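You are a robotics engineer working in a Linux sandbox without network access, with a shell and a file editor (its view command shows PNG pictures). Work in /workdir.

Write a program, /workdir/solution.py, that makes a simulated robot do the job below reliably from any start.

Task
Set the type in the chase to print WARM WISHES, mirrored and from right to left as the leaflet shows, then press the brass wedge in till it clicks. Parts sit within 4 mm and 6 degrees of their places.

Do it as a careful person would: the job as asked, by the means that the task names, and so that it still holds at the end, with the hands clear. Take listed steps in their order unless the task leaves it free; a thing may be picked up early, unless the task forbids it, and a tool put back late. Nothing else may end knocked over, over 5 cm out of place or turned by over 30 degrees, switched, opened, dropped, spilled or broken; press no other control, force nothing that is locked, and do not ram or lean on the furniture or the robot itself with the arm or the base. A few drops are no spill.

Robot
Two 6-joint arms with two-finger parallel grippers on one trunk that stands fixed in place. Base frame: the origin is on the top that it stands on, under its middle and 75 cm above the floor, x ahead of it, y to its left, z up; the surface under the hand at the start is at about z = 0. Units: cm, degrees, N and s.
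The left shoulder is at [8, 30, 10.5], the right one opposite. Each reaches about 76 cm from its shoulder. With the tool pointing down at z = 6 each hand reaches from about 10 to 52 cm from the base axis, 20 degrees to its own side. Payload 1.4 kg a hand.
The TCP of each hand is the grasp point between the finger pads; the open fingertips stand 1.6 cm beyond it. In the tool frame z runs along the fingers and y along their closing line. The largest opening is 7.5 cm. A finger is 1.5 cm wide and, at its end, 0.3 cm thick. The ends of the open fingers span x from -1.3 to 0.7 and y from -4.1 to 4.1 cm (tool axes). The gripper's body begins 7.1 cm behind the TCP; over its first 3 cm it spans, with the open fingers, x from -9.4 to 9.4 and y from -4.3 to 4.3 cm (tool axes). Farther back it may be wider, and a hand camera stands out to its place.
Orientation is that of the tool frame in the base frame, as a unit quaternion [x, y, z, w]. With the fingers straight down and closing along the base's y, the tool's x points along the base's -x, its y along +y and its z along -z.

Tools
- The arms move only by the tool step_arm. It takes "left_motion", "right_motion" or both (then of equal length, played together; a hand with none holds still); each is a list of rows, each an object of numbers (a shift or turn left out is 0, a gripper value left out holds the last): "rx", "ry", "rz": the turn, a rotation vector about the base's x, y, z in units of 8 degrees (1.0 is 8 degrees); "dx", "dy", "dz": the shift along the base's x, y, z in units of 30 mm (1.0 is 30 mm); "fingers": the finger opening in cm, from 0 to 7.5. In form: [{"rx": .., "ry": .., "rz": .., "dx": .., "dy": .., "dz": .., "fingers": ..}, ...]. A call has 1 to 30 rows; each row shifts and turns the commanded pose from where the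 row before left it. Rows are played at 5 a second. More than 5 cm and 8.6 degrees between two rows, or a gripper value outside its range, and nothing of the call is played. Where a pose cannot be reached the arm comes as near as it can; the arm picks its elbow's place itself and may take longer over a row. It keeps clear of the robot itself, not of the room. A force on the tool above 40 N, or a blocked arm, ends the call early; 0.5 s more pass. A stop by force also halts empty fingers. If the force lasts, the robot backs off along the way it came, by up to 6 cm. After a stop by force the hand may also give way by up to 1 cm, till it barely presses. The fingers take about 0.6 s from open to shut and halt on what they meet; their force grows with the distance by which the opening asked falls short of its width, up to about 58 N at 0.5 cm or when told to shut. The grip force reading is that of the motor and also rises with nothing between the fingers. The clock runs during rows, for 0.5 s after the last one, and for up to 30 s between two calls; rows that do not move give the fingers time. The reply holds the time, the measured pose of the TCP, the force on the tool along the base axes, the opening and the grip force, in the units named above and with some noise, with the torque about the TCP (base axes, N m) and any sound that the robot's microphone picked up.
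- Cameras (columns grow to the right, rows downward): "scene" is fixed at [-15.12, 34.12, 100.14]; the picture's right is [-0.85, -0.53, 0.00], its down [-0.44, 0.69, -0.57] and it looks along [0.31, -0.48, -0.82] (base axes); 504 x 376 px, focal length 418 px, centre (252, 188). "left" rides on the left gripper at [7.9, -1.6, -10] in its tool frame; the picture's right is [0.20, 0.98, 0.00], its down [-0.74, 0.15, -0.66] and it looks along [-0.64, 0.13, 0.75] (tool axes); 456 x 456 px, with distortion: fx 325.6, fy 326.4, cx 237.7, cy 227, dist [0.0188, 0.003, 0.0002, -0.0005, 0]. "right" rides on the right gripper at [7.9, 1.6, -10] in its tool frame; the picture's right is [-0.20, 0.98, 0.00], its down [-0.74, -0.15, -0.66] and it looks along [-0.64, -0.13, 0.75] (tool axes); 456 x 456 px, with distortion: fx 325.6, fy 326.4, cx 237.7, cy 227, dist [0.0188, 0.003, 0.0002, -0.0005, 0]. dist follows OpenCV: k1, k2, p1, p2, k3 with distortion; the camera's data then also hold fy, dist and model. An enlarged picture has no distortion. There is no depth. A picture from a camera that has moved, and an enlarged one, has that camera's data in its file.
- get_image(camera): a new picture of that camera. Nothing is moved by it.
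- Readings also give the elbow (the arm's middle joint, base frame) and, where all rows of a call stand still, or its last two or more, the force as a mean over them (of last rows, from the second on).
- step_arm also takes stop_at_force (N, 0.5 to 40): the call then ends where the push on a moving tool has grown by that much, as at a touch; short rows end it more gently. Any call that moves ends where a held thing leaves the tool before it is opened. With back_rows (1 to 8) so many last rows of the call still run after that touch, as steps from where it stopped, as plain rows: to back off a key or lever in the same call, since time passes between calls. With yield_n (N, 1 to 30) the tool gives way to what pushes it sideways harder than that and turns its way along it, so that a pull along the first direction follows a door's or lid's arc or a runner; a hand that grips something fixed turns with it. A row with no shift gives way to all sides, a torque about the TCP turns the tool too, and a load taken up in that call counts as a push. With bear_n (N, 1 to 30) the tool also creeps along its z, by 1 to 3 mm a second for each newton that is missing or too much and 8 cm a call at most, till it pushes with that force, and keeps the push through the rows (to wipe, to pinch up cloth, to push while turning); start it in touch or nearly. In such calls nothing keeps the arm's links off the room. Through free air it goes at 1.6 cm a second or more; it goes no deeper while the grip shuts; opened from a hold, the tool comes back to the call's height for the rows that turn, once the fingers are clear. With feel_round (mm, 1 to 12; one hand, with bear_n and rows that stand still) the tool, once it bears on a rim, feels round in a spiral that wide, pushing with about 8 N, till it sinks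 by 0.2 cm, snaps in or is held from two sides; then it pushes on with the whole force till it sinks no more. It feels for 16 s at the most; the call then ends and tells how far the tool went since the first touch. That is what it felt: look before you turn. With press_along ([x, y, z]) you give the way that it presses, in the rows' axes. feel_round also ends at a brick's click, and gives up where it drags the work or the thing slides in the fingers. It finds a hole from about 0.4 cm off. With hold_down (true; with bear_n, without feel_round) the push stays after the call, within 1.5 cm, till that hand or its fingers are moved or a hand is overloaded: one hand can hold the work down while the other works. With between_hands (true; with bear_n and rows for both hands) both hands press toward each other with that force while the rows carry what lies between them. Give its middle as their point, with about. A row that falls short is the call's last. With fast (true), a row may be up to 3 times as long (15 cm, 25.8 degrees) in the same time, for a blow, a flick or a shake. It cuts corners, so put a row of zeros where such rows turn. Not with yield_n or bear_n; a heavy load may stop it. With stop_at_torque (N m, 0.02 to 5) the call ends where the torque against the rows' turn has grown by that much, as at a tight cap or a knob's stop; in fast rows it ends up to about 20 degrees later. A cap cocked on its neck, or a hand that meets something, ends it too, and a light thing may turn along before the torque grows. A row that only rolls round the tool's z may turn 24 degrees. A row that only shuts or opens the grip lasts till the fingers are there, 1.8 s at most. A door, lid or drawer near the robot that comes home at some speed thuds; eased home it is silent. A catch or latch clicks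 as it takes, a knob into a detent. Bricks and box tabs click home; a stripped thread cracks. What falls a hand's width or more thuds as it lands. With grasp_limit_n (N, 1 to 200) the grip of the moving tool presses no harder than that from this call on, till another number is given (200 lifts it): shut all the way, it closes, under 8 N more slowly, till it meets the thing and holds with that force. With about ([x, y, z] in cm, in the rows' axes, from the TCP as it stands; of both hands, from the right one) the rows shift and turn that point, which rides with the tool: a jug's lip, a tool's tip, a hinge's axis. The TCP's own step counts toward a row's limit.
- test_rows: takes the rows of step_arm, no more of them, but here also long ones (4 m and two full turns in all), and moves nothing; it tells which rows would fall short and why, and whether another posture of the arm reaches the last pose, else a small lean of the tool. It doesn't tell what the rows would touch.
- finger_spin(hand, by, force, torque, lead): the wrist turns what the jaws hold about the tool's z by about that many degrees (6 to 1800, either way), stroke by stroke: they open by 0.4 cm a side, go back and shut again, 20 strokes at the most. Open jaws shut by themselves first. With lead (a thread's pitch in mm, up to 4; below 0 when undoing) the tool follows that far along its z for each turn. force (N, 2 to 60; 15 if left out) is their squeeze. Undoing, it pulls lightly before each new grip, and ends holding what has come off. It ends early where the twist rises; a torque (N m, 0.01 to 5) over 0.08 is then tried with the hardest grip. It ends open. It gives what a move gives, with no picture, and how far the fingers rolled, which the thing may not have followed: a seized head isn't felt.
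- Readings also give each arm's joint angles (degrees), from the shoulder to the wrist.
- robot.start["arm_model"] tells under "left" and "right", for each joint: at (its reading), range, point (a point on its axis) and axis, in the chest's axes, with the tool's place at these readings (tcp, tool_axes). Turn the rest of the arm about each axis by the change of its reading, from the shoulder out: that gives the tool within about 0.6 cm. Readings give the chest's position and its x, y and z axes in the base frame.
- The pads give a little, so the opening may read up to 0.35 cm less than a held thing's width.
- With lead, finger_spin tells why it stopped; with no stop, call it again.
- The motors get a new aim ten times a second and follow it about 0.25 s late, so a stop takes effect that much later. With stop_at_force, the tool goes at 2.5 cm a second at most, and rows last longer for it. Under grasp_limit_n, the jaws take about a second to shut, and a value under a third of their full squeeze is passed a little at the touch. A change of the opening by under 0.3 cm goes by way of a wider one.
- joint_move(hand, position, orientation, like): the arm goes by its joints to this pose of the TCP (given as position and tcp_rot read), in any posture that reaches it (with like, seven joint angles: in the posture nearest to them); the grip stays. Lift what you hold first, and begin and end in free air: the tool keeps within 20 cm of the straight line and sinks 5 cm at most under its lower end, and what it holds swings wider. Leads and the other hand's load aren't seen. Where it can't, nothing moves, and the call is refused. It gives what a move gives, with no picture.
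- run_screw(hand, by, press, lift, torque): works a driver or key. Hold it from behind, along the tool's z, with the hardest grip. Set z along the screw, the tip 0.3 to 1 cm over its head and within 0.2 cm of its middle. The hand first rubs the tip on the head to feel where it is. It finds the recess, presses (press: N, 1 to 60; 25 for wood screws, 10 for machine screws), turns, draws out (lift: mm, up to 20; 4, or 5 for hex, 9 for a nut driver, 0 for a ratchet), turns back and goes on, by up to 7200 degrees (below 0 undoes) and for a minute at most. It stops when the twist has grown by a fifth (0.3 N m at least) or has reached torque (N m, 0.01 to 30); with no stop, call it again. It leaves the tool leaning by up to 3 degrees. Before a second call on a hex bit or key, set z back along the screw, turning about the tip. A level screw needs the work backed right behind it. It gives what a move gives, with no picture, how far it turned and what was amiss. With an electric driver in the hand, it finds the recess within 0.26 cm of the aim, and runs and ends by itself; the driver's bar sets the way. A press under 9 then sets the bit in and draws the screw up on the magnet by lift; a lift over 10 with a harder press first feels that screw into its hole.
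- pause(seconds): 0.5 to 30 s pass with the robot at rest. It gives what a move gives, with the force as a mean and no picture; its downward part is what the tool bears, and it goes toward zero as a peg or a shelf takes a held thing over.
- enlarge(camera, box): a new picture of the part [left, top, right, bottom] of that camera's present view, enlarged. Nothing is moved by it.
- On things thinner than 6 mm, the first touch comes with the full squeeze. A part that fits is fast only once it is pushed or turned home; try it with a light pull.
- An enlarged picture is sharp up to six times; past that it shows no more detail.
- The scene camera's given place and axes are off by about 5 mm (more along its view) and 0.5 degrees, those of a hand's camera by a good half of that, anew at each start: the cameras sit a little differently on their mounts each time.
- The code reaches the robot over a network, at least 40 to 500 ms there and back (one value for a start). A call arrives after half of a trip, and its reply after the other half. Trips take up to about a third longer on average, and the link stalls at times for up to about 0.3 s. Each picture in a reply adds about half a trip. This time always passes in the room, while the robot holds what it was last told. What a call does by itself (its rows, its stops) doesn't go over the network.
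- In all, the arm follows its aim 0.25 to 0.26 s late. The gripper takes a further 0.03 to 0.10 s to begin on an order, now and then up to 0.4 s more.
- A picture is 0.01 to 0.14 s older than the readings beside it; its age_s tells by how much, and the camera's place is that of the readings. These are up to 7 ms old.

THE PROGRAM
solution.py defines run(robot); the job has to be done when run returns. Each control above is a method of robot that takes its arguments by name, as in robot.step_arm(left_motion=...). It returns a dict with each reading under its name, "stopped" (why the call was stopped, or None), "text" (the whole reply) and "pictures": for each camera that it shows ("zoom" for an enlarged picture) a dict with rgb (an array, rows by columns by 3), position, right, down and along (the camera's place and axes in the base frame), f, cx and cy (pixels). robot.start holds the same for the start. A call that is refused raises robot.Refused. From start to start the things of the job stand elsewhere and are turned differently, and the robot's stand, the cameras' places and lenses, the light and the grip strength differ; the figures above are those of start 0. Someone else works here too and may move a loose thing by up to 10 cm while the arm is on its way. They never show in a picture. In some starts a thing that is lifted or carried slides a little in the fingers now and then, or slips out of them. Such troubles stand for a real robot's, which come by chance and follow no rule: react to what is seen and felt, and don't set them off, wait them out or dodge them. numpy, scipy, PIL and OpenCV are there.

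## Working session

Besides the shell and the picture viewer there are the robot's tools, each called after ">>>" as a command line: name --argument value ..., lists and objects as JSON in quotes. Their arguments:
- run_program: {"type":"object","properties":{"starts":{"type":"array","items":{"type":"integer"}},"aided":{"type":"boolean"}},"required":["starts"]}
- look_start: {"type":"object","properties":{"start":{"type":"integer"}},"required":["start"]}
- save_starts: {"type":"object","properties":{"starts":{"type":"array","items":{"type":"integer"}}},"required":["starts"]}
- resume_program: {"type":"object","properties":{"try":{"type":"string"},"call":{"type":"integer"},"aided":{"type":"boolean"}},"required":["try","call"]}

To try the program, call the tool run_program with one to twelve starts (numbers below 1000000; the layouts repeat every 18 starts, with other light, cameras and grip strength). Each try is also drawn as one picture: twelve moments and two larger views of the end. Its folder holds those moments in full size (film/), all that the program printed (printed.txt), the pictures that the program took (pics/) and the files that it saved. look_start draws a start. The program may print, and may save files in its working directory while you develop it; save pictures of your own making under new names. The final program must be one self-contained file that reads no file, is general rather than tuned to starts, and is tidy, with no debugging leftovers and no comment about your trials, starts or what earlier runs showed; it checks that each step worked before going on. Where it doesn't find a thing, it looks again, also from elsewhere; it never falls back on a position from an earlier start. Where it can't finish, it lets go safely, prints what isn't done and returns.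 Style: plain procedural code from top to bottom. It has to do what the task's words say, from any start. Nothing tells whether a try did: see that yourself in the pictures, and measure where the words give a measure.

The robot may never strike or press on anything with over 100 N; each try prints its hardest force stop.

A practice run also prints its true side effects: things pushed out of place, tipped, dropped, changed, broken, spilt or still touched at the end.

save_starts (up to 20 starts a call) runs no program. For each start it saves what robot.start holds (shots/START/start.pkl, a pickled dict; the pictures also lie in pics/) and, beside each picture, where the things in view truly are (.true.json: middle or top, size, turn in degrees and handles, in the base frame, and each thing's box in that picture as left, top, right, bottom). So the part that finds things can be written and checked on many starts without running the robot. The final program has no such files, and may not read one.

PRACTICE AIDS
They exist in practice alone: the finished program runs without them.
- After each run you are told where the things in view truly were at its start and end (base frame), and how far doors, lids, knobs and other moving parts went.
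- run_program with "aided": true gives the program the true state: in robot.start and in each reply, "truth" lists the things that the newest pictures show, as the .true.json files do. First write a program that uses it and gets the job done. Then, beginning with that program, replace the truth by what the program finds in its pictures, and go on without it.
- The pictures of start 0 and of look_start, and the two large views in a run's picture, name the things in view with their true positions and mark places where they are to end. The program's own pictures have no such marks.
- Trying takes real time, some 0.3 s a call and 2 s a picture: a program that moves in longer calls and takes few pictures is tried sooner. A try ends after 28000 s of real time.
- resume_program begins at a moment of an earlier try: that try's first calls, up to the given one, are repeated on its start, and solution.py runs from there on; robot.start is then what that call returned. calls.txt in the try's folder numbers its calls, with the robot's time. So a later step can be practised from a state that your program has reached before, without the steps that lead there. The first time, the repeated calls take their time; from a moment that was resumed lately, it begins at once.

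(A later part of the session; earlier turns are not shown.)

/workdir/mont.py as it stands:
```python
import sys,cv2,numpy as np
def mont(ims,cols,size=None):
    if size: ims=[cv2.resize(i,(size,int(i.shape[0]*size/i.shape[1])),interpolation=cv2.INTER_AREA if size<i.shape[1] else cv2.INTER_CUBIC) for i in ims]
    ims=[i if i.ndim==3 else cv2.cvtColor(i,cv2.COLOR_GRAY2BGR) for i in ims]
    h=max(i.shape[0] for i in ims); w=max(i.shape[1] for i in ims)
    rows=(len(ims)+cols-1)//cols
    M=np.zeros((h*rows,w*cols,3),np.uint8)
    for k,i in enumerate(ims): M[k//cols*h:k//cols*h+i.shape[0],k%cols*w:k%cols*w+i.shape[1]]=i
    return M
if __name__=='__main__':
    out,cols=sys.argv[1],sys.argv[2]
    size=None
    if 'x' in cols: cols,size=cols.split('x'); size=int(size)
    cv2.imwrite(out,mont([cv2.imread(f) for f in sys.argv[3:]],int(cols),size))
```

```bash
cd /workdir && cat src/d_find.py
```

```text
# ---------------------------------------------------------------- shapes

def ring(half_x, half_y, z, x=0.0):
    return np.array([(x - half_x, -half_y, z), (x + half_x, -half_y, z), (x + half_x, half_y, z), (x - half_x, half_y, z)])


def glyph_loops(kind):
    """A glyph's outlines, each run through with the ink on its left."""
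    loops = [np.array(text.split(), float).reshape(-1, 2) / 100 for text in GLYPHS.get(kind, "").split("/") if text]
    if kind == "*":
        loops = [np.vstack([loops[0] @ spin(Z, turn)[:2, :2].T for turn in range(0, 360, 60)])]
    return [loop if (cv2.contourArea(np.float32(loop), True) > 0) == (index == 0) else loop[::-1]
            for index, loop in enumerate(loops)]


def shape_of(kind):
    """A thing's edges, cut into short pieces, and the boxes that fill it."""
    if kind == CHASE:
        rings = [ring(*PLATE, FLOOR), ring(0.3, 0.8, RAIL_TOP, INLAY)]
        rings += [ring(*half, z) for half, z in product((RAILS, CHANNEL), (FLOOR, RAIL_TOP))]
        boxes = [((-PLATE[0], -PLATE[1], 0), (*PLATE, FLOOR))]
        for side in (1, -1):
            boxes.append(np.sort([(-RAILS[0], side * CHANNEL[1], 0), (RAILS[0], side * RAILS[1], RAIL_TOP)], axis=0))
            boxes.append(np.sort([(side * CHANNEL[0], -RAILS[1], 0), (side * RAILS[0], RAILS[1], RAIL_TOP)], axis=0))
        edges, size = [], np.array([2 * PLATE[0], 2 * PLATE[1], RAIL_TOP])
    elif kind == FINGERS:
        lines = [(FINGER_EDGE + WIDE_OPEN / 2 * Y) * [1, side, 1] for side in (1, -1)]
        edges, rings, boxes, size = [(a, b, 0) for line in lines for a, b in zip(line, line[1:])], [], [], np.zeros(3)
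    else:
        width = WIDTH[kind]
        levels = ((WEDGE_FOOT, 0), (width, TAPER), (width, WEDGE_TOP)) if kind == WEDGE else ((width, 0), (width, BODY))
        rings = [ring(wide / 2, DEPTH / 2, z) for wide, z in levels]
        edges = [(a, b, 0) for low, high in zip(rings, rings[1:]) for a, b in zip(low, high)]
        boxes = [(low[0], low[2] * [1, 1, 0] + high[0, 2] * Z) for low, high in zip(rings, rings[1:])]
        rings, size = [rings[0], rings[-1]], np.array([width, DEPTH, WEDGE_TOP if kind == WEDGE else FACE])
    glyph = [np.column_stack([loop, np.full(len(loop), BODY)]) for loop in glyph_loops(kind)]
    for inked, loops in enumerate((rings, glyph)):
        edges += [(a, b, inked) for loop in loops for a, b in zip(loop, np.roll(loop, -1, axis=0))]
    pieces = []
    for a, b, inked in edges:
        count = max(1, round(np.linalg.norm((b - a) * [0.45 if kind == CHASE else 1, 1, 1]) / 0.3))
        pieces += [(a + (b - a) * (index + 0.5) / count, (b - a) / count / 2, inked) for index in range(count)]
    points, halves, inked = (np.array(column) for column in zip(*pieces))
    return {"points": points, "halves": halves, "inked": inked > 0, "boxes": np.array(boxes, float), "size": size,
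            "middle": size * Z / 2}


SHAPES = {kind: shape_of(kind) for kind in (*WIDTH, CHASE, FINGERS)}


def filled_chase(line):
    """The chase's shape with the blocks of a line in it. The last two lend it their edges."""
    shape = shape_of(CHASE)
    for index, (kind, slot) in enumerate(line):
        part = SHAPES[kind]
        added = {"boxes": np.sort(carry(slot, part["boxes"]), axis=1)}
        if index >= len(line) - 2:
            added.update(points=carry(slot, part["points"]), halves=part["halves"] @ slot[:3, :3].T, inked=part["inked"])
        shape.update({key: np.concatenate([shape[key], values]) for key, values in added.items()})
    return shape


def middle_of(kind, pose):
    return carry(pose, SHAPES[kind]["middle"])


def boxes_of(kind, pose):
    return [(pose, low, high) for low, high in SHAPES[kind]["boxes"]]


def resting(kind, turns, place, ground=0.0):
    """Poses with these turns whose middle is over place and whose lowest corner is on the ground."""
    shape, poses = SHAPES[kind], np.array(turns)
    height = ground + np.abs(poses[..., 2, :3]) @ shape["size"] / 2
    poses[..., :3, 3] = place * (X + Y) + height[..., None] * Z - poses[..., :3, :3] @ shape["middle"]
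    return poses


def hidden(points, eye, boxes):
    """Which points have one of the boxes between themselves and the eye; all in the boxes' own frame."""
    ray = eye - points + 1e-9
    covered = np.zeros(ray.shape[:-1], bool)
    for low, high in boxes:
        first, second = (low + 0.02 - points) / ray, (high - 0.02 - points) / ray
        enter, leave = np.minimum(first, second).max(-1), np.maximum(first, second).min(-1)
        covered = covered | (enter < leave) & (leave > 0) & (enter < 1)
    return covered


def edges_seen(kind, poses, eye):
    """Where the pieces of a thing's edges appear to the eye, and which of them it can see, for several poses."""
    shape = SHAPES[kind]
    eyes = carry(inverse(poses), eye[None])
    outward = unit(np.cross(shape["halves"], Z))
    behind = shape["inked"] & (((eyes - shape["points"]) * (outward * (FACE - BODY) + DRAFT * Z)).sum(-1) < 0)
    points = shape["points"] + behind[..., None] * ((FACE - BODY) * Z - DRAFT * outward)
    facing = unit(eyes - shape["middle"])[..., 2] > 0.3
    seen = ~hidden(points, eyes, shape["boxes"]) & (facing | ~shape["inked"])
    return carry(poses, points), shape["halves"] @ np.swapaxes(poses[:, :3, :3], 1, 2), seen


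# ---------------------------------------------------------------- matching shapes to a picture

def contrast(change, inked, faint=0.04):
    """How much a change of tone across an edge looks like one: ink must be darker, other edges may go either way."""
    strength = np.where(inked, np.maximum(change[..., 0], 0) / 2, np.linalg.norm(change * [1, 1.3, 3], axis=-1))
    return strength ** 2 / (strength ** 2 + faint ** 2)


def edge_peaks(view, pixels, along, inked, reach, faint):
    """Look across each piece of edge: the offsets in pixels of the changes of tone there, and their contrasts."""
    across, steps = unit(along[:, ::-1] * [-1, 1]), np.arange(-reach - 1, reach + 2)
    grid = (pixels[:, None, None] + steps[:, None, None] * across[:, None, None]
            + np.linspace(-0.7, 0.7, 5)[:, None] * along[:, None, None]).astype(np.float32).reshape(len(pixels), -1, 2)
    tone = cv2.remap(view["tone"], grid, None, cv2.INTER_LINEAR).reshape(len(pixels), -1, 5, 3).mean(2)
    clear = cv2.remap(view["clear"], grid, None, cv2.INTER_LINEAR).reshape(len(pixels), -1, 5).min(2) > 0.99
    change = tone[:, 2:] - tone[:, :-2]
    strength = np.where(inked[:, None], np.maximum(change[..., 0], 0), np.linalg.norm(change * [1, 1.3, 3], axis=-1))
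    before, here, after = strength[:, :-2], strength[:, 1:-1], strength[:, 2:]
    weights = contrast(change[:, 1:-1], inked[:, None], faint) * ((here > before) & (here >= after) & clear[:, 4:] & clear[:, :-4])
    offsets = steps[2:-2] + np.clip((before - after) / (2 * (before - 2 * here + after) - 1e-9), -0.5, 0.5)
    best = np.argsort(-weights, axis=1)[:, :min(14, reach)]
    return np.take_along_axis(offsets, best, 1), np.take_along_axis(weights, best, 1)


def fit(view, kind, pose, spread, pivot, others=(), faint=0.04):
    """Bring a thing's edges onto those in the picture, starting from a pose that is known within spread.

    spread holds cm along and degrees about the axes of the pose pivot; others are boxes that may hide the thing.
    Returns the pose with the shares of edges that are in sight and that match, or None.
    """
    shape, chance = SHAPES[kind], np.random.default_rng(0)
    local, state = inverse(pivot) @ pose, np.zeros(6)

    def posed(values):
        return pivot @ offset(values * spread) @ local

    narrow, fine = 1.0, max(1.0, 0.022 * scale_at(view, pivot[:3, 3]))
    for _ in range(5):
        points, halves, seen = (item[0] for item in edges_seen(kind, posed(state)[None], eye_of(view)))
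        facing = seen.sum()
        seen &= sample(view, "clear", points[None])[0] > 0.99
        for other, low, high in others:
            seen &= ~hidden(carry(inverse(other), points), carry(inverse(other), eye_of(view)), [(low, high)])
        if seen.sum() < 12:
            return None
        points, inked = points[seen], shape["inked"][seen]
        pixels = project(view, points)
        along = project(view, points + halves[seen]) - pixels
        moved = [project(view, carry(posed(state + step) @ inverse(posed(state)), points)) for step in 0.01 * np.eye(6)]
        lever = ((np.array(moved) - pixels) * unit(along[:, ::-1] * [-1, 1])).sum(-1).T / 0.01
        doubt = narrow * np.median(np.linalg.norm(lever, axis=1))
        reach = int(np.clip(2.5 * doubt, 4 * fine, 110))
        offsets, weights = edge_peaks(view, pixels, along, inked, reach, faint)
        coarse, trials = max(1.3 * fine, doubt / 6), np.zeros((1, 6))
        if doubt > 2 * fine:
            table = (weights[:, None] * np.exp(
                -0.5 * ((np.arange(-reach, reach + 1)[:, None] - offsets[:, None]) / coarse) ** 2)).max(2)
            table[:, [0, -1]] = 0
            trials = np.vstack([trials, chance.normal(size=(int(min(5000, 150 * doubt)), 6)) * narrow])
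            columns = np.clip(np.rint(trials @ lever.T).astype(int) + reach, 0, 2 * reach)
            votes = table[np.arange(len(table)), columns].sum(1) - 0.5 * ((trials + state) ** 2).sum(1)
            trials = trials[np.argsort(-votes)[:int(min(40, 2 * doubt))]]
        for width in np.geomspace(1.3 * coarse, fine, 9):
            misses = offsets - (trials @ lever.T)[..., None]
            matches = weights * np.exp(-0.5 * (misses / width) ** 2)
            nearest = matches.argmax(2)[..., None]
            matches, misses = (np.take_along_axis(item, nearest, 2)[..., 0] for item in (matches, misses))
            normal = (matches[:, None] * lever.T) @ lever / width ** 2 + 2 * np.eye(6)
            pull = (matches * misses) @ lever / width ** 2 - 2 * (trials + state)
            trials = trials + np.linalg.solve(normal, pull[..., None])[..., 0]
        best = np.argmax(matches.sum(1) - 0.7 * ((trials + state) ** 2).sum(1))
        state, matches, narrow = state + trials[best], matches[best], narrow / 3.5
        if doubt < 2 * fine and np.abs(lever @ trials[best]).max() < 2 * fine:
            break
    length = 2 * np.linalg.norm(halves[seen], axis=1)
    body, ink = (matches[part] @ length[part] / (length[part].sum() + 0.3) for part in (~inked, inked))
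    return {"kind": kind, "pose": posed(state), "sight": seen.sum() / facing, "body": body, "ink": ink,
            "inked": inked.sum() / max(1, shape["inked"].sum()), "score": (matches - 0.5) @ length, "view": view}


def guesses(view, poses_of, point, reach, pitch):
    """Slide the edges of posed things over the table around a point. Returns (votes, kind, pose), best first.

    poses_of holds poses at the point for each kind; reach is how far they slide in steps of pitch.
    """
    slide = int(reach / pitch)
    half = slide + int((14 if CHASE in poses_of else 4.5) / pitch)
    steps = (np.arange(3 * (2 * half + 1)) - 3 * half - 1) * pitch / 3
    plane = point + steps[:, None, None] * X + steps[:, None] * Y
    tone, clear = (cv2.resize(sample(view, layer, plane), (2 * half + 1,) * 2, interpolation=cv2.INTER_AREA)
                   for layer in ("tone", "clear"))
    slopes = np.stack(np.gradient(cv2.GaussianBlur(tone, (0, 0), 0.6), axis=(0, 1))) * 1.3
    clear, near = cv2.erode(clear, np.ones((5, 5))) > 0.99, cv2.getStructuringElement(cv2.MORPH_CROSS, (3, 3))
    layers = []
    for inked, angle in product((False, True), np.radians(np.arange(16) * 22.5)):
        across, beside = (np.cos(turn) * slopes[0] + np.sin(turn) * slopes[1] for turn in (angle, angle + np.pi / 2))
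        strength = np.linalg.norm(across, axis=-1)
        aligned = (strength ** 2 / (strength ** 2 + (beside ** 2).sum(-1) + 1e-9)) ** 3
        match = (contrast(across, inked) * aligned * clear).astype(np.float32)
        layers.append(np.where(clear, 50 * (match + cv2.dilate(match, near)) - 40, -8).astype(np.int8))
    windows = np.lib.stride_tricks.sliding_window_view(np.array(layers), (2 * slide + 1,) * 2, axis=(1, 2))

    def on_plane(points):
        ray = points - eye_of(view)
        return (eye_of(view) + ray * (point[2] - eye_of(view)[2]) / ray[..., 2:] - point)[..., :2] / pitch

    found = []
    for kind, poses in poses_of.items():
        shape = SHAPES[kind]
        points, halves, seen = edges_seen(kind, poses, eye_of(view))
        cells = on_plane(points)
        along = on_plane(points + halves) - cells
        layer = np.rint(np.arctan2(-along[..., 0], along[..., 1]) * 8 / np.pi).astype(int) % 16 + 16 * shape["inked"]
        cells = np.clip(np.rint(cells).astype(int) + half - slide, 0, 2 * (half - slide))
        length = 0.02 * np.linalg.norm(shape["halves"], axis=1).mean()
        for pose, shown, index, cell in zip(poses, seen, layer, cells):
            votes = windows[index[shown], cell[shown, 0], cell[shown, 1]].sum(0, dtype=np.int16)
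            best = np.array(np.unravel_index(votes.argmax(), votes.shape))
            found.append((votes.max() * length, kind, shift(*(best - slide) * pitch) @ pose))
    return sorted(found, key=lambda guess: -guess[0])


# ---------------------------------------------------------------- finding things

UPRIGHT = spin(Z, np.arange(0, 360, 10))
TIPPED = np.vstack([UPRIGHT @ spin(axis, angle) for axis, angle in ((Y, 90), (Y, -90), (X, 90), (X, -90), (X, 180))])


def table_in_sight(view, cells=CELLS, slant=60):
    return (sample(view, "clear", cells) > 0.99) & (unit(eye_of(view) - cells)[..., 2] > np.cos(np.radians(slant)))


def read_colours(job, view):
    """Add layers for wood, trays, tan blocks, brass and grey, judged against the wood that this camera has seen."""
    tones = sample(view, "tone", CELLS)[table_in_sight(view) & (CELLS[..., 0] > -5)]
    tones = tones[(tones[:, 1] > 0.33) & (np.abs(tones[:, 2] + 0.04) < 0.07)]
    known = job["wood tones"].setdefault(view["camera"], [(0.64, -0.035)])
    if len(tones) > 300:
        known += [(np.percentile(tones[:, 1], 60), np.median(tones[:, 2]))] * 2
    warm, yellow = np.moveaxis(cv2.GaussianBlur(view["tone"], (0, 0), 1.0)[..., 1:] - np.median(known, axis=0), -1, 0)
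    for name, mask in (("wood", (warm > -0.24) & (np.abs(yellow) < 0.04)),
                       ("tray", (warm > -0.3) & (yellow < -0.15) | (warm < -0.55) & (yellow > 0.15)),
                       ("tan", (warm > -0.3) & (yellow > 0.04)),
                       ("brass", (warm > 0.17) & (yellow > 0.08)),
                       ("grey", (warm < -0.3) & (np.abs(yellow) < 0.15))):
        view[name] = mask * view["clear"]


def silhouette(view, kind, pose, grow=0.0):
    """A mask of the pixels that a thing covers."""
    shape, mask = SHAPES[kind], np.zeros(view["clear"].shape, np.uint8)
    corners = shape["middle"] + (shape["size"] / 2 + grow) * list(product((1, -1), repeat=3))
    return cv2.fillConvexPoly(mask, cv2.convexHull(np.rint(project(view, carry(pose, corners))).astype(np.int32)), 1) > 0


def likeness(view, kind, pose):
    """How well the dark and the light of a block's face go with its glyph, from -1 to 1."""
    steps = np.arange(-1.2, 1.21, 0.06)
    ink = np.zeros((len(steps),) * 2, np.uint8)
    loops = [np.rint((loop + 1.2) / 0.06 * 8).astype(np.int32) for loop in glyph_loops(kind)]
    cv2.fillPoly(ink, loops, 1, shift=3)
    face = carry(pose, steps[:, None, None] * Y + steps[:, None] * X + (BODY + FACE) / 2 * Z)
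    shown = (sample(view, "clear", face) > 0.99) & (np.abs(steps) < WIDTH[kind] / 2 - 0.08)
    if shown.sum() < 100 or np.ptp(ink[shown]) == 0:
        return 0.0
    return -np.corrcoef(ink[shown], sample(view, "tone", face)[shown, 0])[0, 1]


def judge(found):
    """Add to a fit how much of it has the thing's colour and how like its glyph it is."""
    view, kind, pose = found["view"], found["kind"], found["pose"]
    inside = silhouette(view, kind, pose, -0.15) & (view["clear"] > 0)
    found["brass"], found["tan"] = (view[layer][inside].sum() / (inside.sum() + 1) for layer in ("brass", "tan"))
    found["like"] = likeness(view, kind, pose) if kind in GLYPHS and found["inked"] > 0.3 else 0.0
    return found


def along_ray(view, point):
    ray = unit(point - eye_of(view))
    side = unit(np.cross(ray, view["pose"][:3, 1]))
    return frame(np.column_stack([side, np.cross(ray, side), ray]), point)


def refit(view, kind, pose, cm=0.15, depth=1.0, degrees=4.0, others=()):
    """Fit a thing that is known within cm across the line of sight and within depth along it."""
    pivot = along_ray(view, middle_of(kind, pose))
    found = fit(view, kind, pose, np.array([cm, cm, depth, degrees, degrees, degrees]), pivot, others)
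    return found and judge(found)


def identify(view, point, kinds, turns):
    """The best fit among these kinds and turns for what lies near a point."""
    tried, fits = [], []
    for _, kind, pose in guesses(view, {kind: resting(kind, turns, point, 0.15) for kind in kinds}, point, 1.7, 0.12):
        misses = [np.abs(difference(pose, before)) for same, before in tried if same == kind]
        if all(miss[:3].max() > 0.4 or miss[3:].max() > 25 for miss in misses):
            tried.append((kind, pose))
            fits.append(refit(view, kind, pose))
        if len(tried) == 5:
            break
    return max(filter(None, fits), key=lambda found: found["score"], default=None)


def is_sure(found):
    """Whether a fit shows enough of a block's glyph, or of the wedge's brass, to name it."""
    if found is None or found["sight"] < 0.7 or found["body"] < 0.6:
        return False
    if found["kind"] == WEDGE:
        return found["brass"] > 0.55 and found["body"] > 0.68
    return found["like"] > 0.65 and found["ink"] > 0.55 and found["score"] > 4


def recognise(view, point):
    """The best fit for what lies near a point, upright or not."""
    found = identify(view, point, WIDTH, UPRIGHT)
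    if is_sure(found) and found["kind"] != WEDGE:
        return found
    kinds = [WEDGE] if found and found["brass"] > 0.4 else [*sorted(set(LINE)), WEDGE]
    fits = filter(None, [found, identify(view, point, kinds, TIPPED)])
    return max(fits, key=lambda item: item["score"], default=None)


def next_spot(view, tan, where):
    """The point at block height, among these cells, that has most tan around it, or None."""
    share = cv2.GaussianBlur(sample({**view, "tan": tan}, "tan", CELLS + 1.5 * Z), (0, 0), 0.9 / PITCH) * where
    cell = np.unravel_index(share.argmax(), share.shape)
    return CELLS[cell] + 1.5 * Z if share[cell] > 0.2 else None


def inlay_sign(view, pose):
    """How much warmer than the rails beside it the end bar is where the brass inlay should be."""
    spots = carry(pose, [[(INLAY, y, RAIL_TOP) for y in (-0.5, 0, 0.5, -1.8, 1.8)]])
    warm = sample(view, "tone", spots)[0, :, 1]
    return np.median(warm[:3]) - warm[3:].max() if sample(view, "clear", spots).min() > 0.99 else 0.0


def find_chase(view, point, reach, known=None):
    """The chase within reach of a point, or None.

    It is sure if its heading was known before, or if the inlay shows which end is which.
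    """
    turns = np.arange(0, 180, 2.5) if known is None else known + np.arange(-45, 46, 2.5)
    best = guesses(view, {CHASE: resting(CHASE, spin(Z, turns), point)}, point * (X + Y) + 1.3 * Z, reach, 0.25)[:2]
    fits = [refit(view, CHASE, pose, 0.5, 1.0, 2.5) for _, _, pose in best]
    found = max(filter(None, fits), key=lambda item: item["score"], default=None)
    if found is None or found["body"] < (0.68 if known is None else 0.62) or found["score"] < 25:
        return None
    signs = [inlay_sign(view, found["pose"] @ spin(Z, turn)) for turn in (0, 180)] if known is None else [1, 0]
    found["pose"] = found["pose"] @ spin(Z, 180 * np.argmax(signs))
    found["sure"] = max(signs) - max(0, min(signs)) > 0.25
    return found


def grey_spots(view):
    """The middles of the few grey patches on the table that are nearest to the chase in size."""
    sight = table_in_sight(view, slant=66) & (CELLS[..., 0] > -5)
    grey, seen = sample(view, "grey", CELLS) * sight, sight.astype(np.float32)
    around = cv2.GaussianBlur(grey, (0, 0), 9 / PITCH) / (cv2.GaussianBlur(seen, (0, 0), 9 / PITCH) + 0.01)
    stand_out = cv2.GaussianBlur(grey, (0, 0), 4 / PITCH) - around
    spots = []
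    while stand_out.max() > 0.13 and len(spots) < 3:
        spots.append(CELLS[np.unravel_index(stand_out.argmax(), CORE.shape)])
        stand_out[np.linalg.norm(CELLS - spots[-1], axis=-1) < 10] = 0
    return spots
```

View /workdir/start0/pics/000_scene.png

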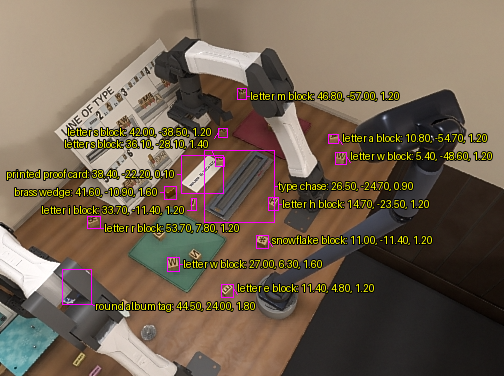

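```bash
cd /workdir && ls runs | tail -12; cat ov.py; grep -n "===== wedge" runs/019*start7/out.txt | head; awk '/===== wedge/{c++} c>=5' runs/019*start7/out.txt | head -70 | cut -c1-170
```

```text
016_start0
016_start1
016_start3
016_start7
017_start0
018_start0
019_start1
019_start15
019_start2
019_start3
019_start4
019_start7
from off import *
d=load(sys.argv[1]); job=job_of(d['start']); L={l['n']:l for l in d['log']}
for h in HANDS: job[h]=d['job'][h]
ns=sorted({f['n'] for f in d['fits']})
if len(sys.argv)<3: print([(n,''.join(sorted({f['kind'][0] for f in d['fits'] if f['n']==n}))) for n in ns]); sys.exit()
ims=[]; k=float(sys.argv[4]) if len(sys.argv)>4 else 1
for n in eval(sys.argv[2]):
    set_line(job,[l for m,l in d['lines'] if m<n][-1]); v=view_in(job,L[n]); im=bright(v['rgb'],k); F=[f for f in d['fits'] if f['n']==n and f['res']]
    for kind in {f['kind'] for f in F}:
        f=max([f for f in F if f['kind']==kind],key=lambda f:f['res']['score']); v['pose']=f['cam']
        draw(im,v if kind==CHASE else {**v,'clear':np.ones_like(v['clear'])},kind,f['res']['pose'],(255,0,0) if kind==CHASE else (0,255,0),k,f['others'])
    cv2.putText(im,str(n),(3,24),0,.9,(255,255,0),2); ims.append(im)
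show(ims,int(sys.argv[3]))
540:===== wedge 590 right 43 cam 1.0 face 3 [ 33.24 -11.32   1.7 ] (array([ 36.9 , -27.67]), 0) 919
548:===== wedge 612 right -31 cam -1.0 face 3 [ 36.79 -28.24   0.52] (array([ 33.82, -16.81]), 0) 957
555:===== wedge 633 right 43 cam 1.0 face 3 [ 34.2  -16.49   1.68] (array([ 36.9 , -27.67]), 0) 993
563:===== wedge 654 right -31 cam -1.0 face 3 [ 37.1  -28.16   0.51] (array([ 33.82, -16.81]), 0) 1029
570:===== wedge 676 right 0 cam 1.0 face 0 [ 34.03 -16.78   1.39] True 1066
===== wedge 676 right 0 cam 1.0 face 0 [ 34.03 -16.78   1.39] True 1066
   sight wedge sight 1.00 body 0.81 ink 0.00 like 0.00 score 6.74 tan 1.00 brass 0.96 [-0.25 -0.59 -0.31 -0.13 -0.02 -0.05]
   sight wedge sight 1.00 body 0.82 ink 0.00 like 0.00 score 7.13 tan 1.00 brass 0.97 [ 0.06 -0.12 -0.02 -0.3   0.25 -0.54]
   at [ 0.01  0.06  0.1  -0.01 -0.28  0.16]
   closed 2.54 58.2
   load sight 0.70 body 0.84 ink 0.00 score 5.29 [ 0.07 -0.03 -0.14 -0.88  0.95 -0.05] False
   chase 2 sight 0.59 body 0.74 ink 0.80 score 27.16 [-0.13  0.01 -0.09 -0.19  0.71  0.03]
   rolls [-21.  21. -14.  14.] [ 9.01 40.97 15.82 36.83] [2.49 2.44 2.52 2.42]
      steer [ -0.04  -0.71   0.91 -21.39  -0.34   0.17] [ 3.  5. -0.]
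      steer [-0.02  0.09 -0.09 -0.32 -0.17  0.31] [2. 6. 0.]
   load sight 0.70 body 0.79 ink 0.00 score 4.60 [ 0.04 -0.03 -0.12 -0.93  0.77 -0.05] False
   chase 0.25 sight 0.52 body 0.68 ink 0.80 score 18.94 [-0.04  0.05  0.27 -0.14 -0.25  0.02]
      steer [ 0.    0.    0.81 -0.23  0.24  0.35] [2. 6. 0.]
      steer [ 0.   -0.06  0.31 -0.22  0.31  0.03] [-0.  1.  0.]
      steer [-0.01 -0.03  0.05  0.29  0.28  0.12] [ 0. -1.  0.]
      steer [-0.01  0.05  0.86  0.29  0.28  0.12] [ 0. -1.  0.]
      steer [-0.05  0.06 -0.12  0.11  0.02 -0.17] [-0. -3. -0.]
      steer [-0.02  0.02 -0.11  0.04 -0.06 -0.19] [ 0. -1. -2.]
      sweep [-0.02  0.02 -0.11] [ 0. -1. -2.]
      sweep [-0.05 -0.23 -0.1 ] [ 1.  2. -0.]
      sweep [-0.09 -0.46 -0.1 ] [1. 3. 0.]
      sweep [-0.07 -0.6   0.06] [ 1.  2. -1.]
      swept [-0.02 -0.93  0.02] [1. 1. 0.]
   MISSED -21.0 [-0.02 -0.51  1.02]
      steer [ 0.33 -1.22  0.35 -0.04 -1.02 -0.18] [ 2.  1. -2.]
      steer [-0.06 -0.03  0.3   0.3   0.47 -0.02] [-1.  0. -1.]
   load sight 0.70 body 0.81 ink 0.00 score 4.78 [ 0.04 -0.05 -0.1  -1.02  0.88 -0.55] False
   chase 0.25 sight 0.54 body 0.73 ink 0.79 score 23.55 [ 0.15  0.14 -0.16  0.13  0.9   0.2 ]
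      steer [-0.28 -0.16  1.44  0.09 -0.7   0.21] [-1.  0. -1.]
      steer [-0.05  0.01 -0.02 -0.06  0.02 -0.08] [ 0.  2. -1.]
      steer [-0.05  0.09  0.93 -0.06  0.02 -0.08] [ 0.  2. -1.]
      steer [-0.16  0.03  0.32  0.12  0.46  0.16] [-0. -1. -1.]
      steer [-0.05  0.05 -0.1   0.01  0.24  0.04] [-1. -2.  0.]
      sweep [-0.05  0.05 -0.1 ] [-1. -2.  0.]
      sweep [-0.13 -0.07 -0.1 ] [ 0.  0. -0.]
      sweep [-0.21 -0.31 -0.11] [ 1.  2. -1.]
      sweep [-0.18 -0.51 -0.03] [ 1.  3. -2.]
      swept [-0.18 -0.57  0.03] [ 1.  3. -2.]
      led [ 0.01 -0.27  0.42 -0.64  0.77 -0.57] [0. 5. 2.]
   load sight 0.70 body 0.70 ink 0.00 score 3.15 [ 0.08 -0.03 -0.11 -0.87  1.59  0.11] False
   chase 0.25 sight 0.50 body 0.71 ink 0.68 score 19.70 [ 0.19 -0.03 -0.08 -0.44 -0.21 -0.25]
      steer [-0.1  -0.31  0.24 -0.07  0.28 -0.98] [0. 5. 2.]
      steer [-0.1  -0.28  0.22  0.    0.19 -0.65] [1. 3. 2.]
      steer [-0.11 -0.3   0.21 -0.09  0.42  0.07] [1. 3. 4.]
      steer [-0.11 -0.31  0.18 -0.01  0.34  0.16] [-0.  0.  3.]
   load sight 0.70 body 0.73 ink 0.00 score 3.58 [ 0.2  -0.02 -0.2  -0.45  2.63  0.13] True
   chase 0.2 sight 0.49 body 0.72 ink 0.72 score 20.09 [-0.04 -0.01 -0.05 -0.08 -0.09  0.07]
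      final [ 0.04 -0.3   0.64  0.49 -0.61  0.04] [-0.  0.  3.]
   chase 0.4 sight 0.51 body 0.74 ink 0.66 score 19.91 [-0.1   0.02 -0.01  0.86  0.6   0.2 ]
   seat sight 0.79 body 0.45 ink 0.00 score -0.72 [ 0.02  0.    0.08  0.63  0.64 -0.17]
   set failed
   examine wedge [25.7  -2.02  1.7 ] 4.266605200835156 9.97048110268745
   examine wedge [25.7  -2.02  1.7 ] 4.266605200835156 9.97048110268745
   no plan wedge [25.7  -2.02  1.7 ] 0.0
   search [33.  -2.5  0. ]
   no plan wedge [25.7  -2.02  1.7 ] 0.0
   search [16.5  8.   0. ]
   no plan wedge [25.7  -2.02  1.7 ] 0.0
   chase 3 sight 0.78 body 0.67 ink 0.85 score 31.42 [-0.34 -0.1  -0.09  0.38  1.12 -0.01]
   no plan wedge [26.24 -1.99  0.93] 0.7
   no plan wedge [26.24 -1.99  0.93] 1.4
   no plan wedge [26.24 -1.99  0.93] 2.0999999999999996
   no plan wedge [26.24 -1.99  0.93] 2.8
   no plan wedge [26.24 -1.99  0.93] 2.8
   no plan wedge [26.24 -1.99  0.93] 2.8
   no plan wedge [26.24 -1.99  0.93] 2.8
   no plan wedge [26.24 -1.99  0.93] 2.8
   no plan wedge [26.24 -1.99  0.93] 2.8
   no plan wedge [26.24 -1.99  0.93] 2.8
   no plan wedge [26.24 -1.99  0.93] 2.8
```

```bash
cd /workdir && sed -n 540,569p runs/019_start7/out.txt | cut -c1-150; python ov.py 019_start7 | tr -d "'" | rev | cut -c1-260 | rev
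```

```text
===== wedge 590 right 43 cam 1.0 face 3 [ 33.24 -11.32   1.7 ] (array([ 36.9 , -27.67]), 0) 919
   sight wedge sight 1.00 body 0.73 ink 0.00 like 0.00 score 4.40 tan 0.99 brass 0.97 [ 0.37  0.27  0.14  0.39 -1.13  0.05]
   sight wedge sight 1.00 body 0.70 ink 0.00 like 0.00 score 3.85 tan 0.98 brass 0.88 [-0.07  0.08  0.1  -0.18 -0.14  0.14]
   at [ 0.02 -0.06  0.03  0.09  0.01 -0.16]
   closed 1.32 57.6
   load sight 0.67 body 0.76 ink 0.00 score 3.28 [-0.15 -0.09 -0.06 -0.32  1.59  0.34] False
   put [ 0.16 -0.05  0.14 -0.1  -0.11  0.22] [-1.  1. -1.]
   examine unsure wedge [ 36.59 -27.71   0.7 ] 7.593151474621786 0
===== wedge 612 right -31 cam -1.0 face 3 [ 36.79 -28.24   0.52] (array([ 33.82, -16.81]), 0) 957
   sight wedge sight 1.00 body 0.90 ink 0.00 like 0.00 score 8.82 tan 1.00 brass 0.69 [-0.19  0.38  0.19  2.28  2.11 -0.56]
   sight wedge sight 1.00 body 0.91 ink 0.00 like 0.00 score 8.87 tan 0.83 brass 0.44 [-0.04  0.12  0.11  3.16  1.76 -0.15]
   at [ 0.01 -0.03 -0.14 -0.32  0.14  0.05]
   closed 1.35 58.5
   load sight 0.55 body 0.75 ink 0.00 score 2.68 [-0.27 -0.04  0.17 -0.04 -6.55 -0.33] True
   put [-0.05 -0.04 -0.04 -0.02  0.21 -0.25] [-1. -1. -0.]
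===== wedge 633 right 43 cam 1.0 face 3 [ 34.2  -16.49   1.68] (array([ 36.9 , -27.67]), 0) 993
   sight wedge sight 1.00 body 0.73 ink 0.00 like 0.00 score 4.45 tan 0.99 brass 0.97 [ 0.03 -0.18  0.01 -0.73  0.49 -0.49]
   sight wedge sight 1.00 body 0.73 ink 0.00 like 0.00 score 4.41 tan 1.00 brass 0.95 [ 0.07  0.11 -0.1  -1.75  1.56 -1.  ]
   at [ 0.09 -0.03  0.   -0.1  -0.16  0.09]
   closed 1.29 57.9
   load sight 0.69 body 0.55 ink 0.00 score 0.74 [-0.23 -0.1  -0.01  0.53  0.78 -0.76] False
   put [ 0.03  0.    0.06 -0.19  0.16  0.28] [-0. -0.  1.]
   examine unsure wedge [ 36.87 -27.69   0.72] 6.500719818082196 0
===== wedge 654 right -31 cam -1.0 face 3 [ 37.1  -28.16   0.51] (array([ 33.82, -16.81]), 0) 1029
   sight wedge sight 1.00 body 0.89 ink 0.00 like 0.00 score 8.72 tan 1.00 brass 0.68 [-0.17  0.41  0.44  2.71  1.91 -0.18]
   sight wedge sight 1.00 body 0.93 ink 0.00 like 0.00 score 8.75 tan 0.83 brass 0.43 [-0.09  0.13 -0.14  2.59  2.46 -0.51]
   at [-0.08  0.   -0.14 -0.15  0.43  0.23]
   closed 1.34 57.8
   load sight 0.55 body 0.76 ink 0.00 score 2.79 [-0.21 -0.05  0.18  0.2  -6.04 -0.46] True
   put [-0.06 -0.03 -0.04  0.02  0.01 -0.01] [-1. -1.  0.]bash: rev: command not found
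bash: rev: command not found
```

```bash
cd /workdir && python ov.py 019_start7 | tr -d "'" | tail -c 330; cat off.py | head -60
```

```text
34, S), (537, S), (544, S), (554, S), (557, S), (563, Sc), (567, Sc), (576, Sc), (579, Sc), (583, Sc), (588, Sc), (593, w), (596, w), (603, w), (615, w), (617, w), (626, w), (636, w), (639, w), (646, w), (657, w), (659, w), (669, w), (679, w), (682, w), (690, cw), (694, cw), (705, cw), (714, cw), (718, cw), (723, cw), (735, c)]
import pickle,glob,time,sys,os
for _f in sorted(glob.glob('/workdir/src/[a-z]_*.py')): exec(compile(open(_f).read(),_f,'exec'))
from mont import mont
np.set_printoptions(precision=2, suppress=True, linewidth=200)
def load(run): return pickle.load(open(glob.glob(f'/workdir/runs/{run}*/log.pkl')[0],'rb'))
def kind_of(name):
    if name.startswith('letter'): return name.split()[1].upper()
    return {'snowflake block':'*','brass wedge':WEDGE,'type chase':CHASE}.get(name)
class Fake:
    def __init__(s,start): s.start=start
def job_of(start):
    if 'new_job' in globals(): return new_job(Fake(start))
    job={'robot':Fake(start),'now':start}
    for h in HANDS: job[h]=arm_from(start,h)
    return job
def view_in(job,l):
    job['now']=l['read']; p=list(l['out']['pictures'].values())[0]
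    v=view_of(job,l['args']['camera'],p); v['rgb']=p['rgb']; v['n']=l['n']; v['truth']=l['out'].get('truth'); return v
def views(run):
    d=load(run); job=job_of(d['start'])
    return job,[view_in(job,l) for l in d['log'] if l['out'].get('pictures')]
RUNS=['009_start%d'%s for s in (20,33,22,23,25,31,35,28)]
def show(ims,cols,size=None): cv2.imwrite('/workdir/pics/a.png',mont([i[...,::-1] if i.ndim==3 else i for i in ims],cols,size))

def draw(im,view,kind,pose,col,k=1,others=()):
    P,H,seen=(x[0] for x in edges_seen(kind,pose[None],eye_of(view)))
    for o,lo,hi in others: seen&=~hidden(carry(inverse(o),P),carry(inverse(o),eye_of(view)),[(lo,hi)])
    seen&=sample(view,'clear',P[None])[0]>.99
    for p,h in zip(P[seen],H[seen]):
        a,b=(((project(view,p+s*h*.45)+.5)*k-.5)*16 for s in(1,-1)); cv2.line(im,a.astype(int).tolist(),b.astype(int).tolist(),col,1,cv2.LINE_AA,4)
def bright(rgb,k=1):
    im=(255*(rgb/255.)**.6).astype(np.uint8); return cv2.resize(im,None,fx=k,fy=k,interpolation=cv2.INTER_CUBIC)
```

```bash
cd /workdir && python ov.py 019_start7 "[690,705,714,723]" 2 1.2
```

```text
(no output)
```

View /workdir/pics/a.png

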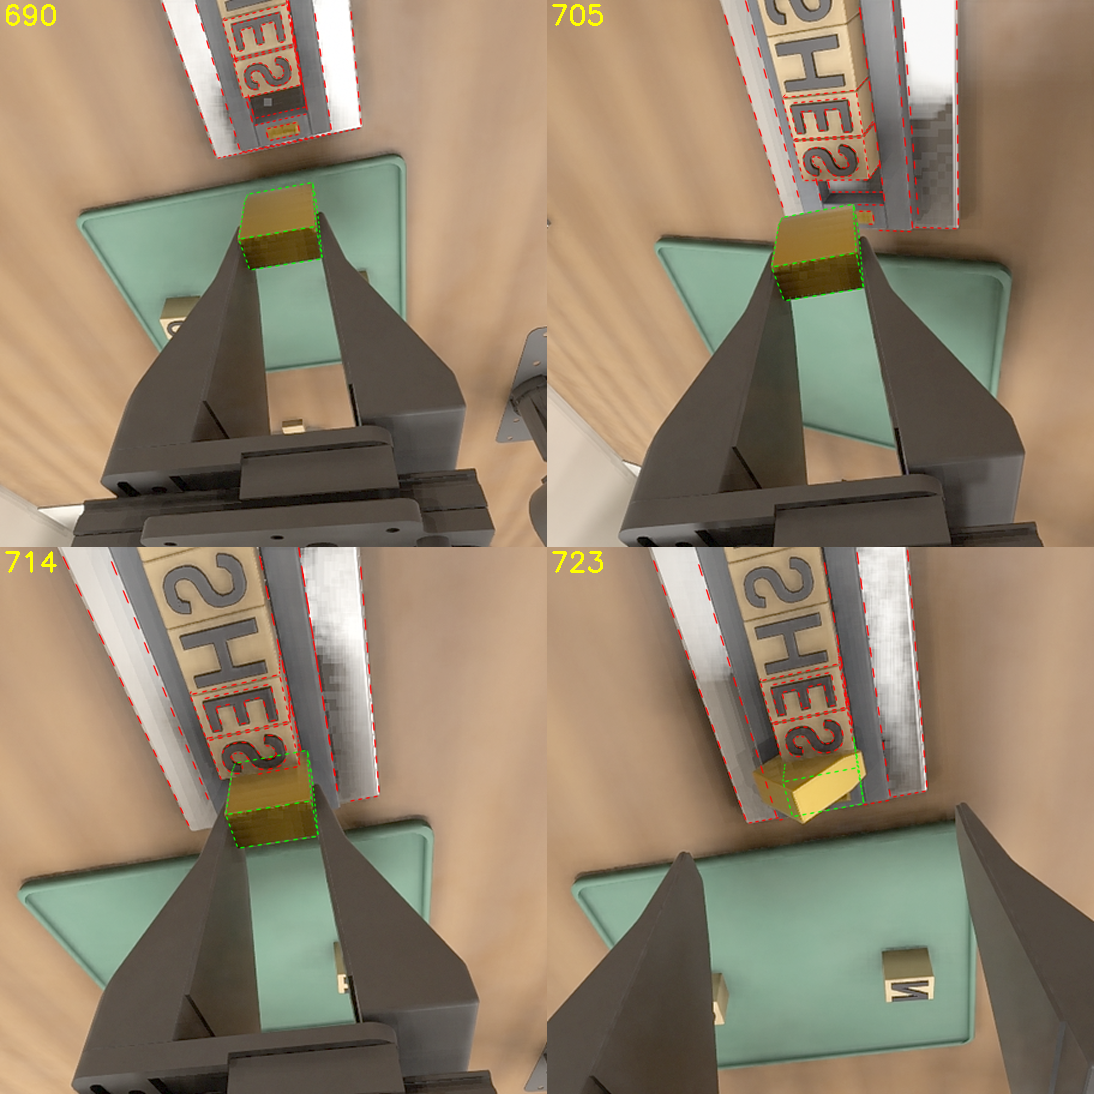

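```bash
cd /workdir && python - <<'E'
import re,glob,numpy as np
np.set_printoptions(precision=2,suppress=True,linewidth=200)
F=[]
for f in glob.glob('runs/01[6-9]*/out.txt'):
    for l in open(f):
        if 'final' in l: F.append([float(x) for x in re.findall(r'\[(.*?)\]',l)[0].split()])
F=np.array(F); print(len(F)); print(np.sort(F[:,1])); print(np.sort(F[:,2])[[0,5,10,-10,-5,-3,-2,-1]])
E
grep -c . src/*.py >/dev/null; cp -r src src_019
```

```text
68
[-0.3  -0.17 -0.16 -0.15 -0.12 -0.1  -0.1  -0.1  -0.1  -0.1  -0.09 -0.09 -0.08 -0.08 -0.07 -0.07 -0.06 -0.05 -0.05 -0.05 -0.04 -0.04 -0.03 -0.03 -0.03 -0.03 -0.03 -0.02 -0.02 -0.02 -0.02 -0.02 -0.01
 -0.01 -0.01 -0.01 -0.01 -0.01  0.    0.    0.01  0.01  0.01  0.02  0.02  0.02  0.02  0.03  0.03  0.03  0.03  0.04  0.04  0.04  0.04  0.05  0.06  0.06  0.07  0.07  0.07  0.07  0.08  0.09  0.09  0.1
  0.1   0.12]
[-0.01  0.14  0.19  0.44  0.49  0.53  0.55  0.64]
```

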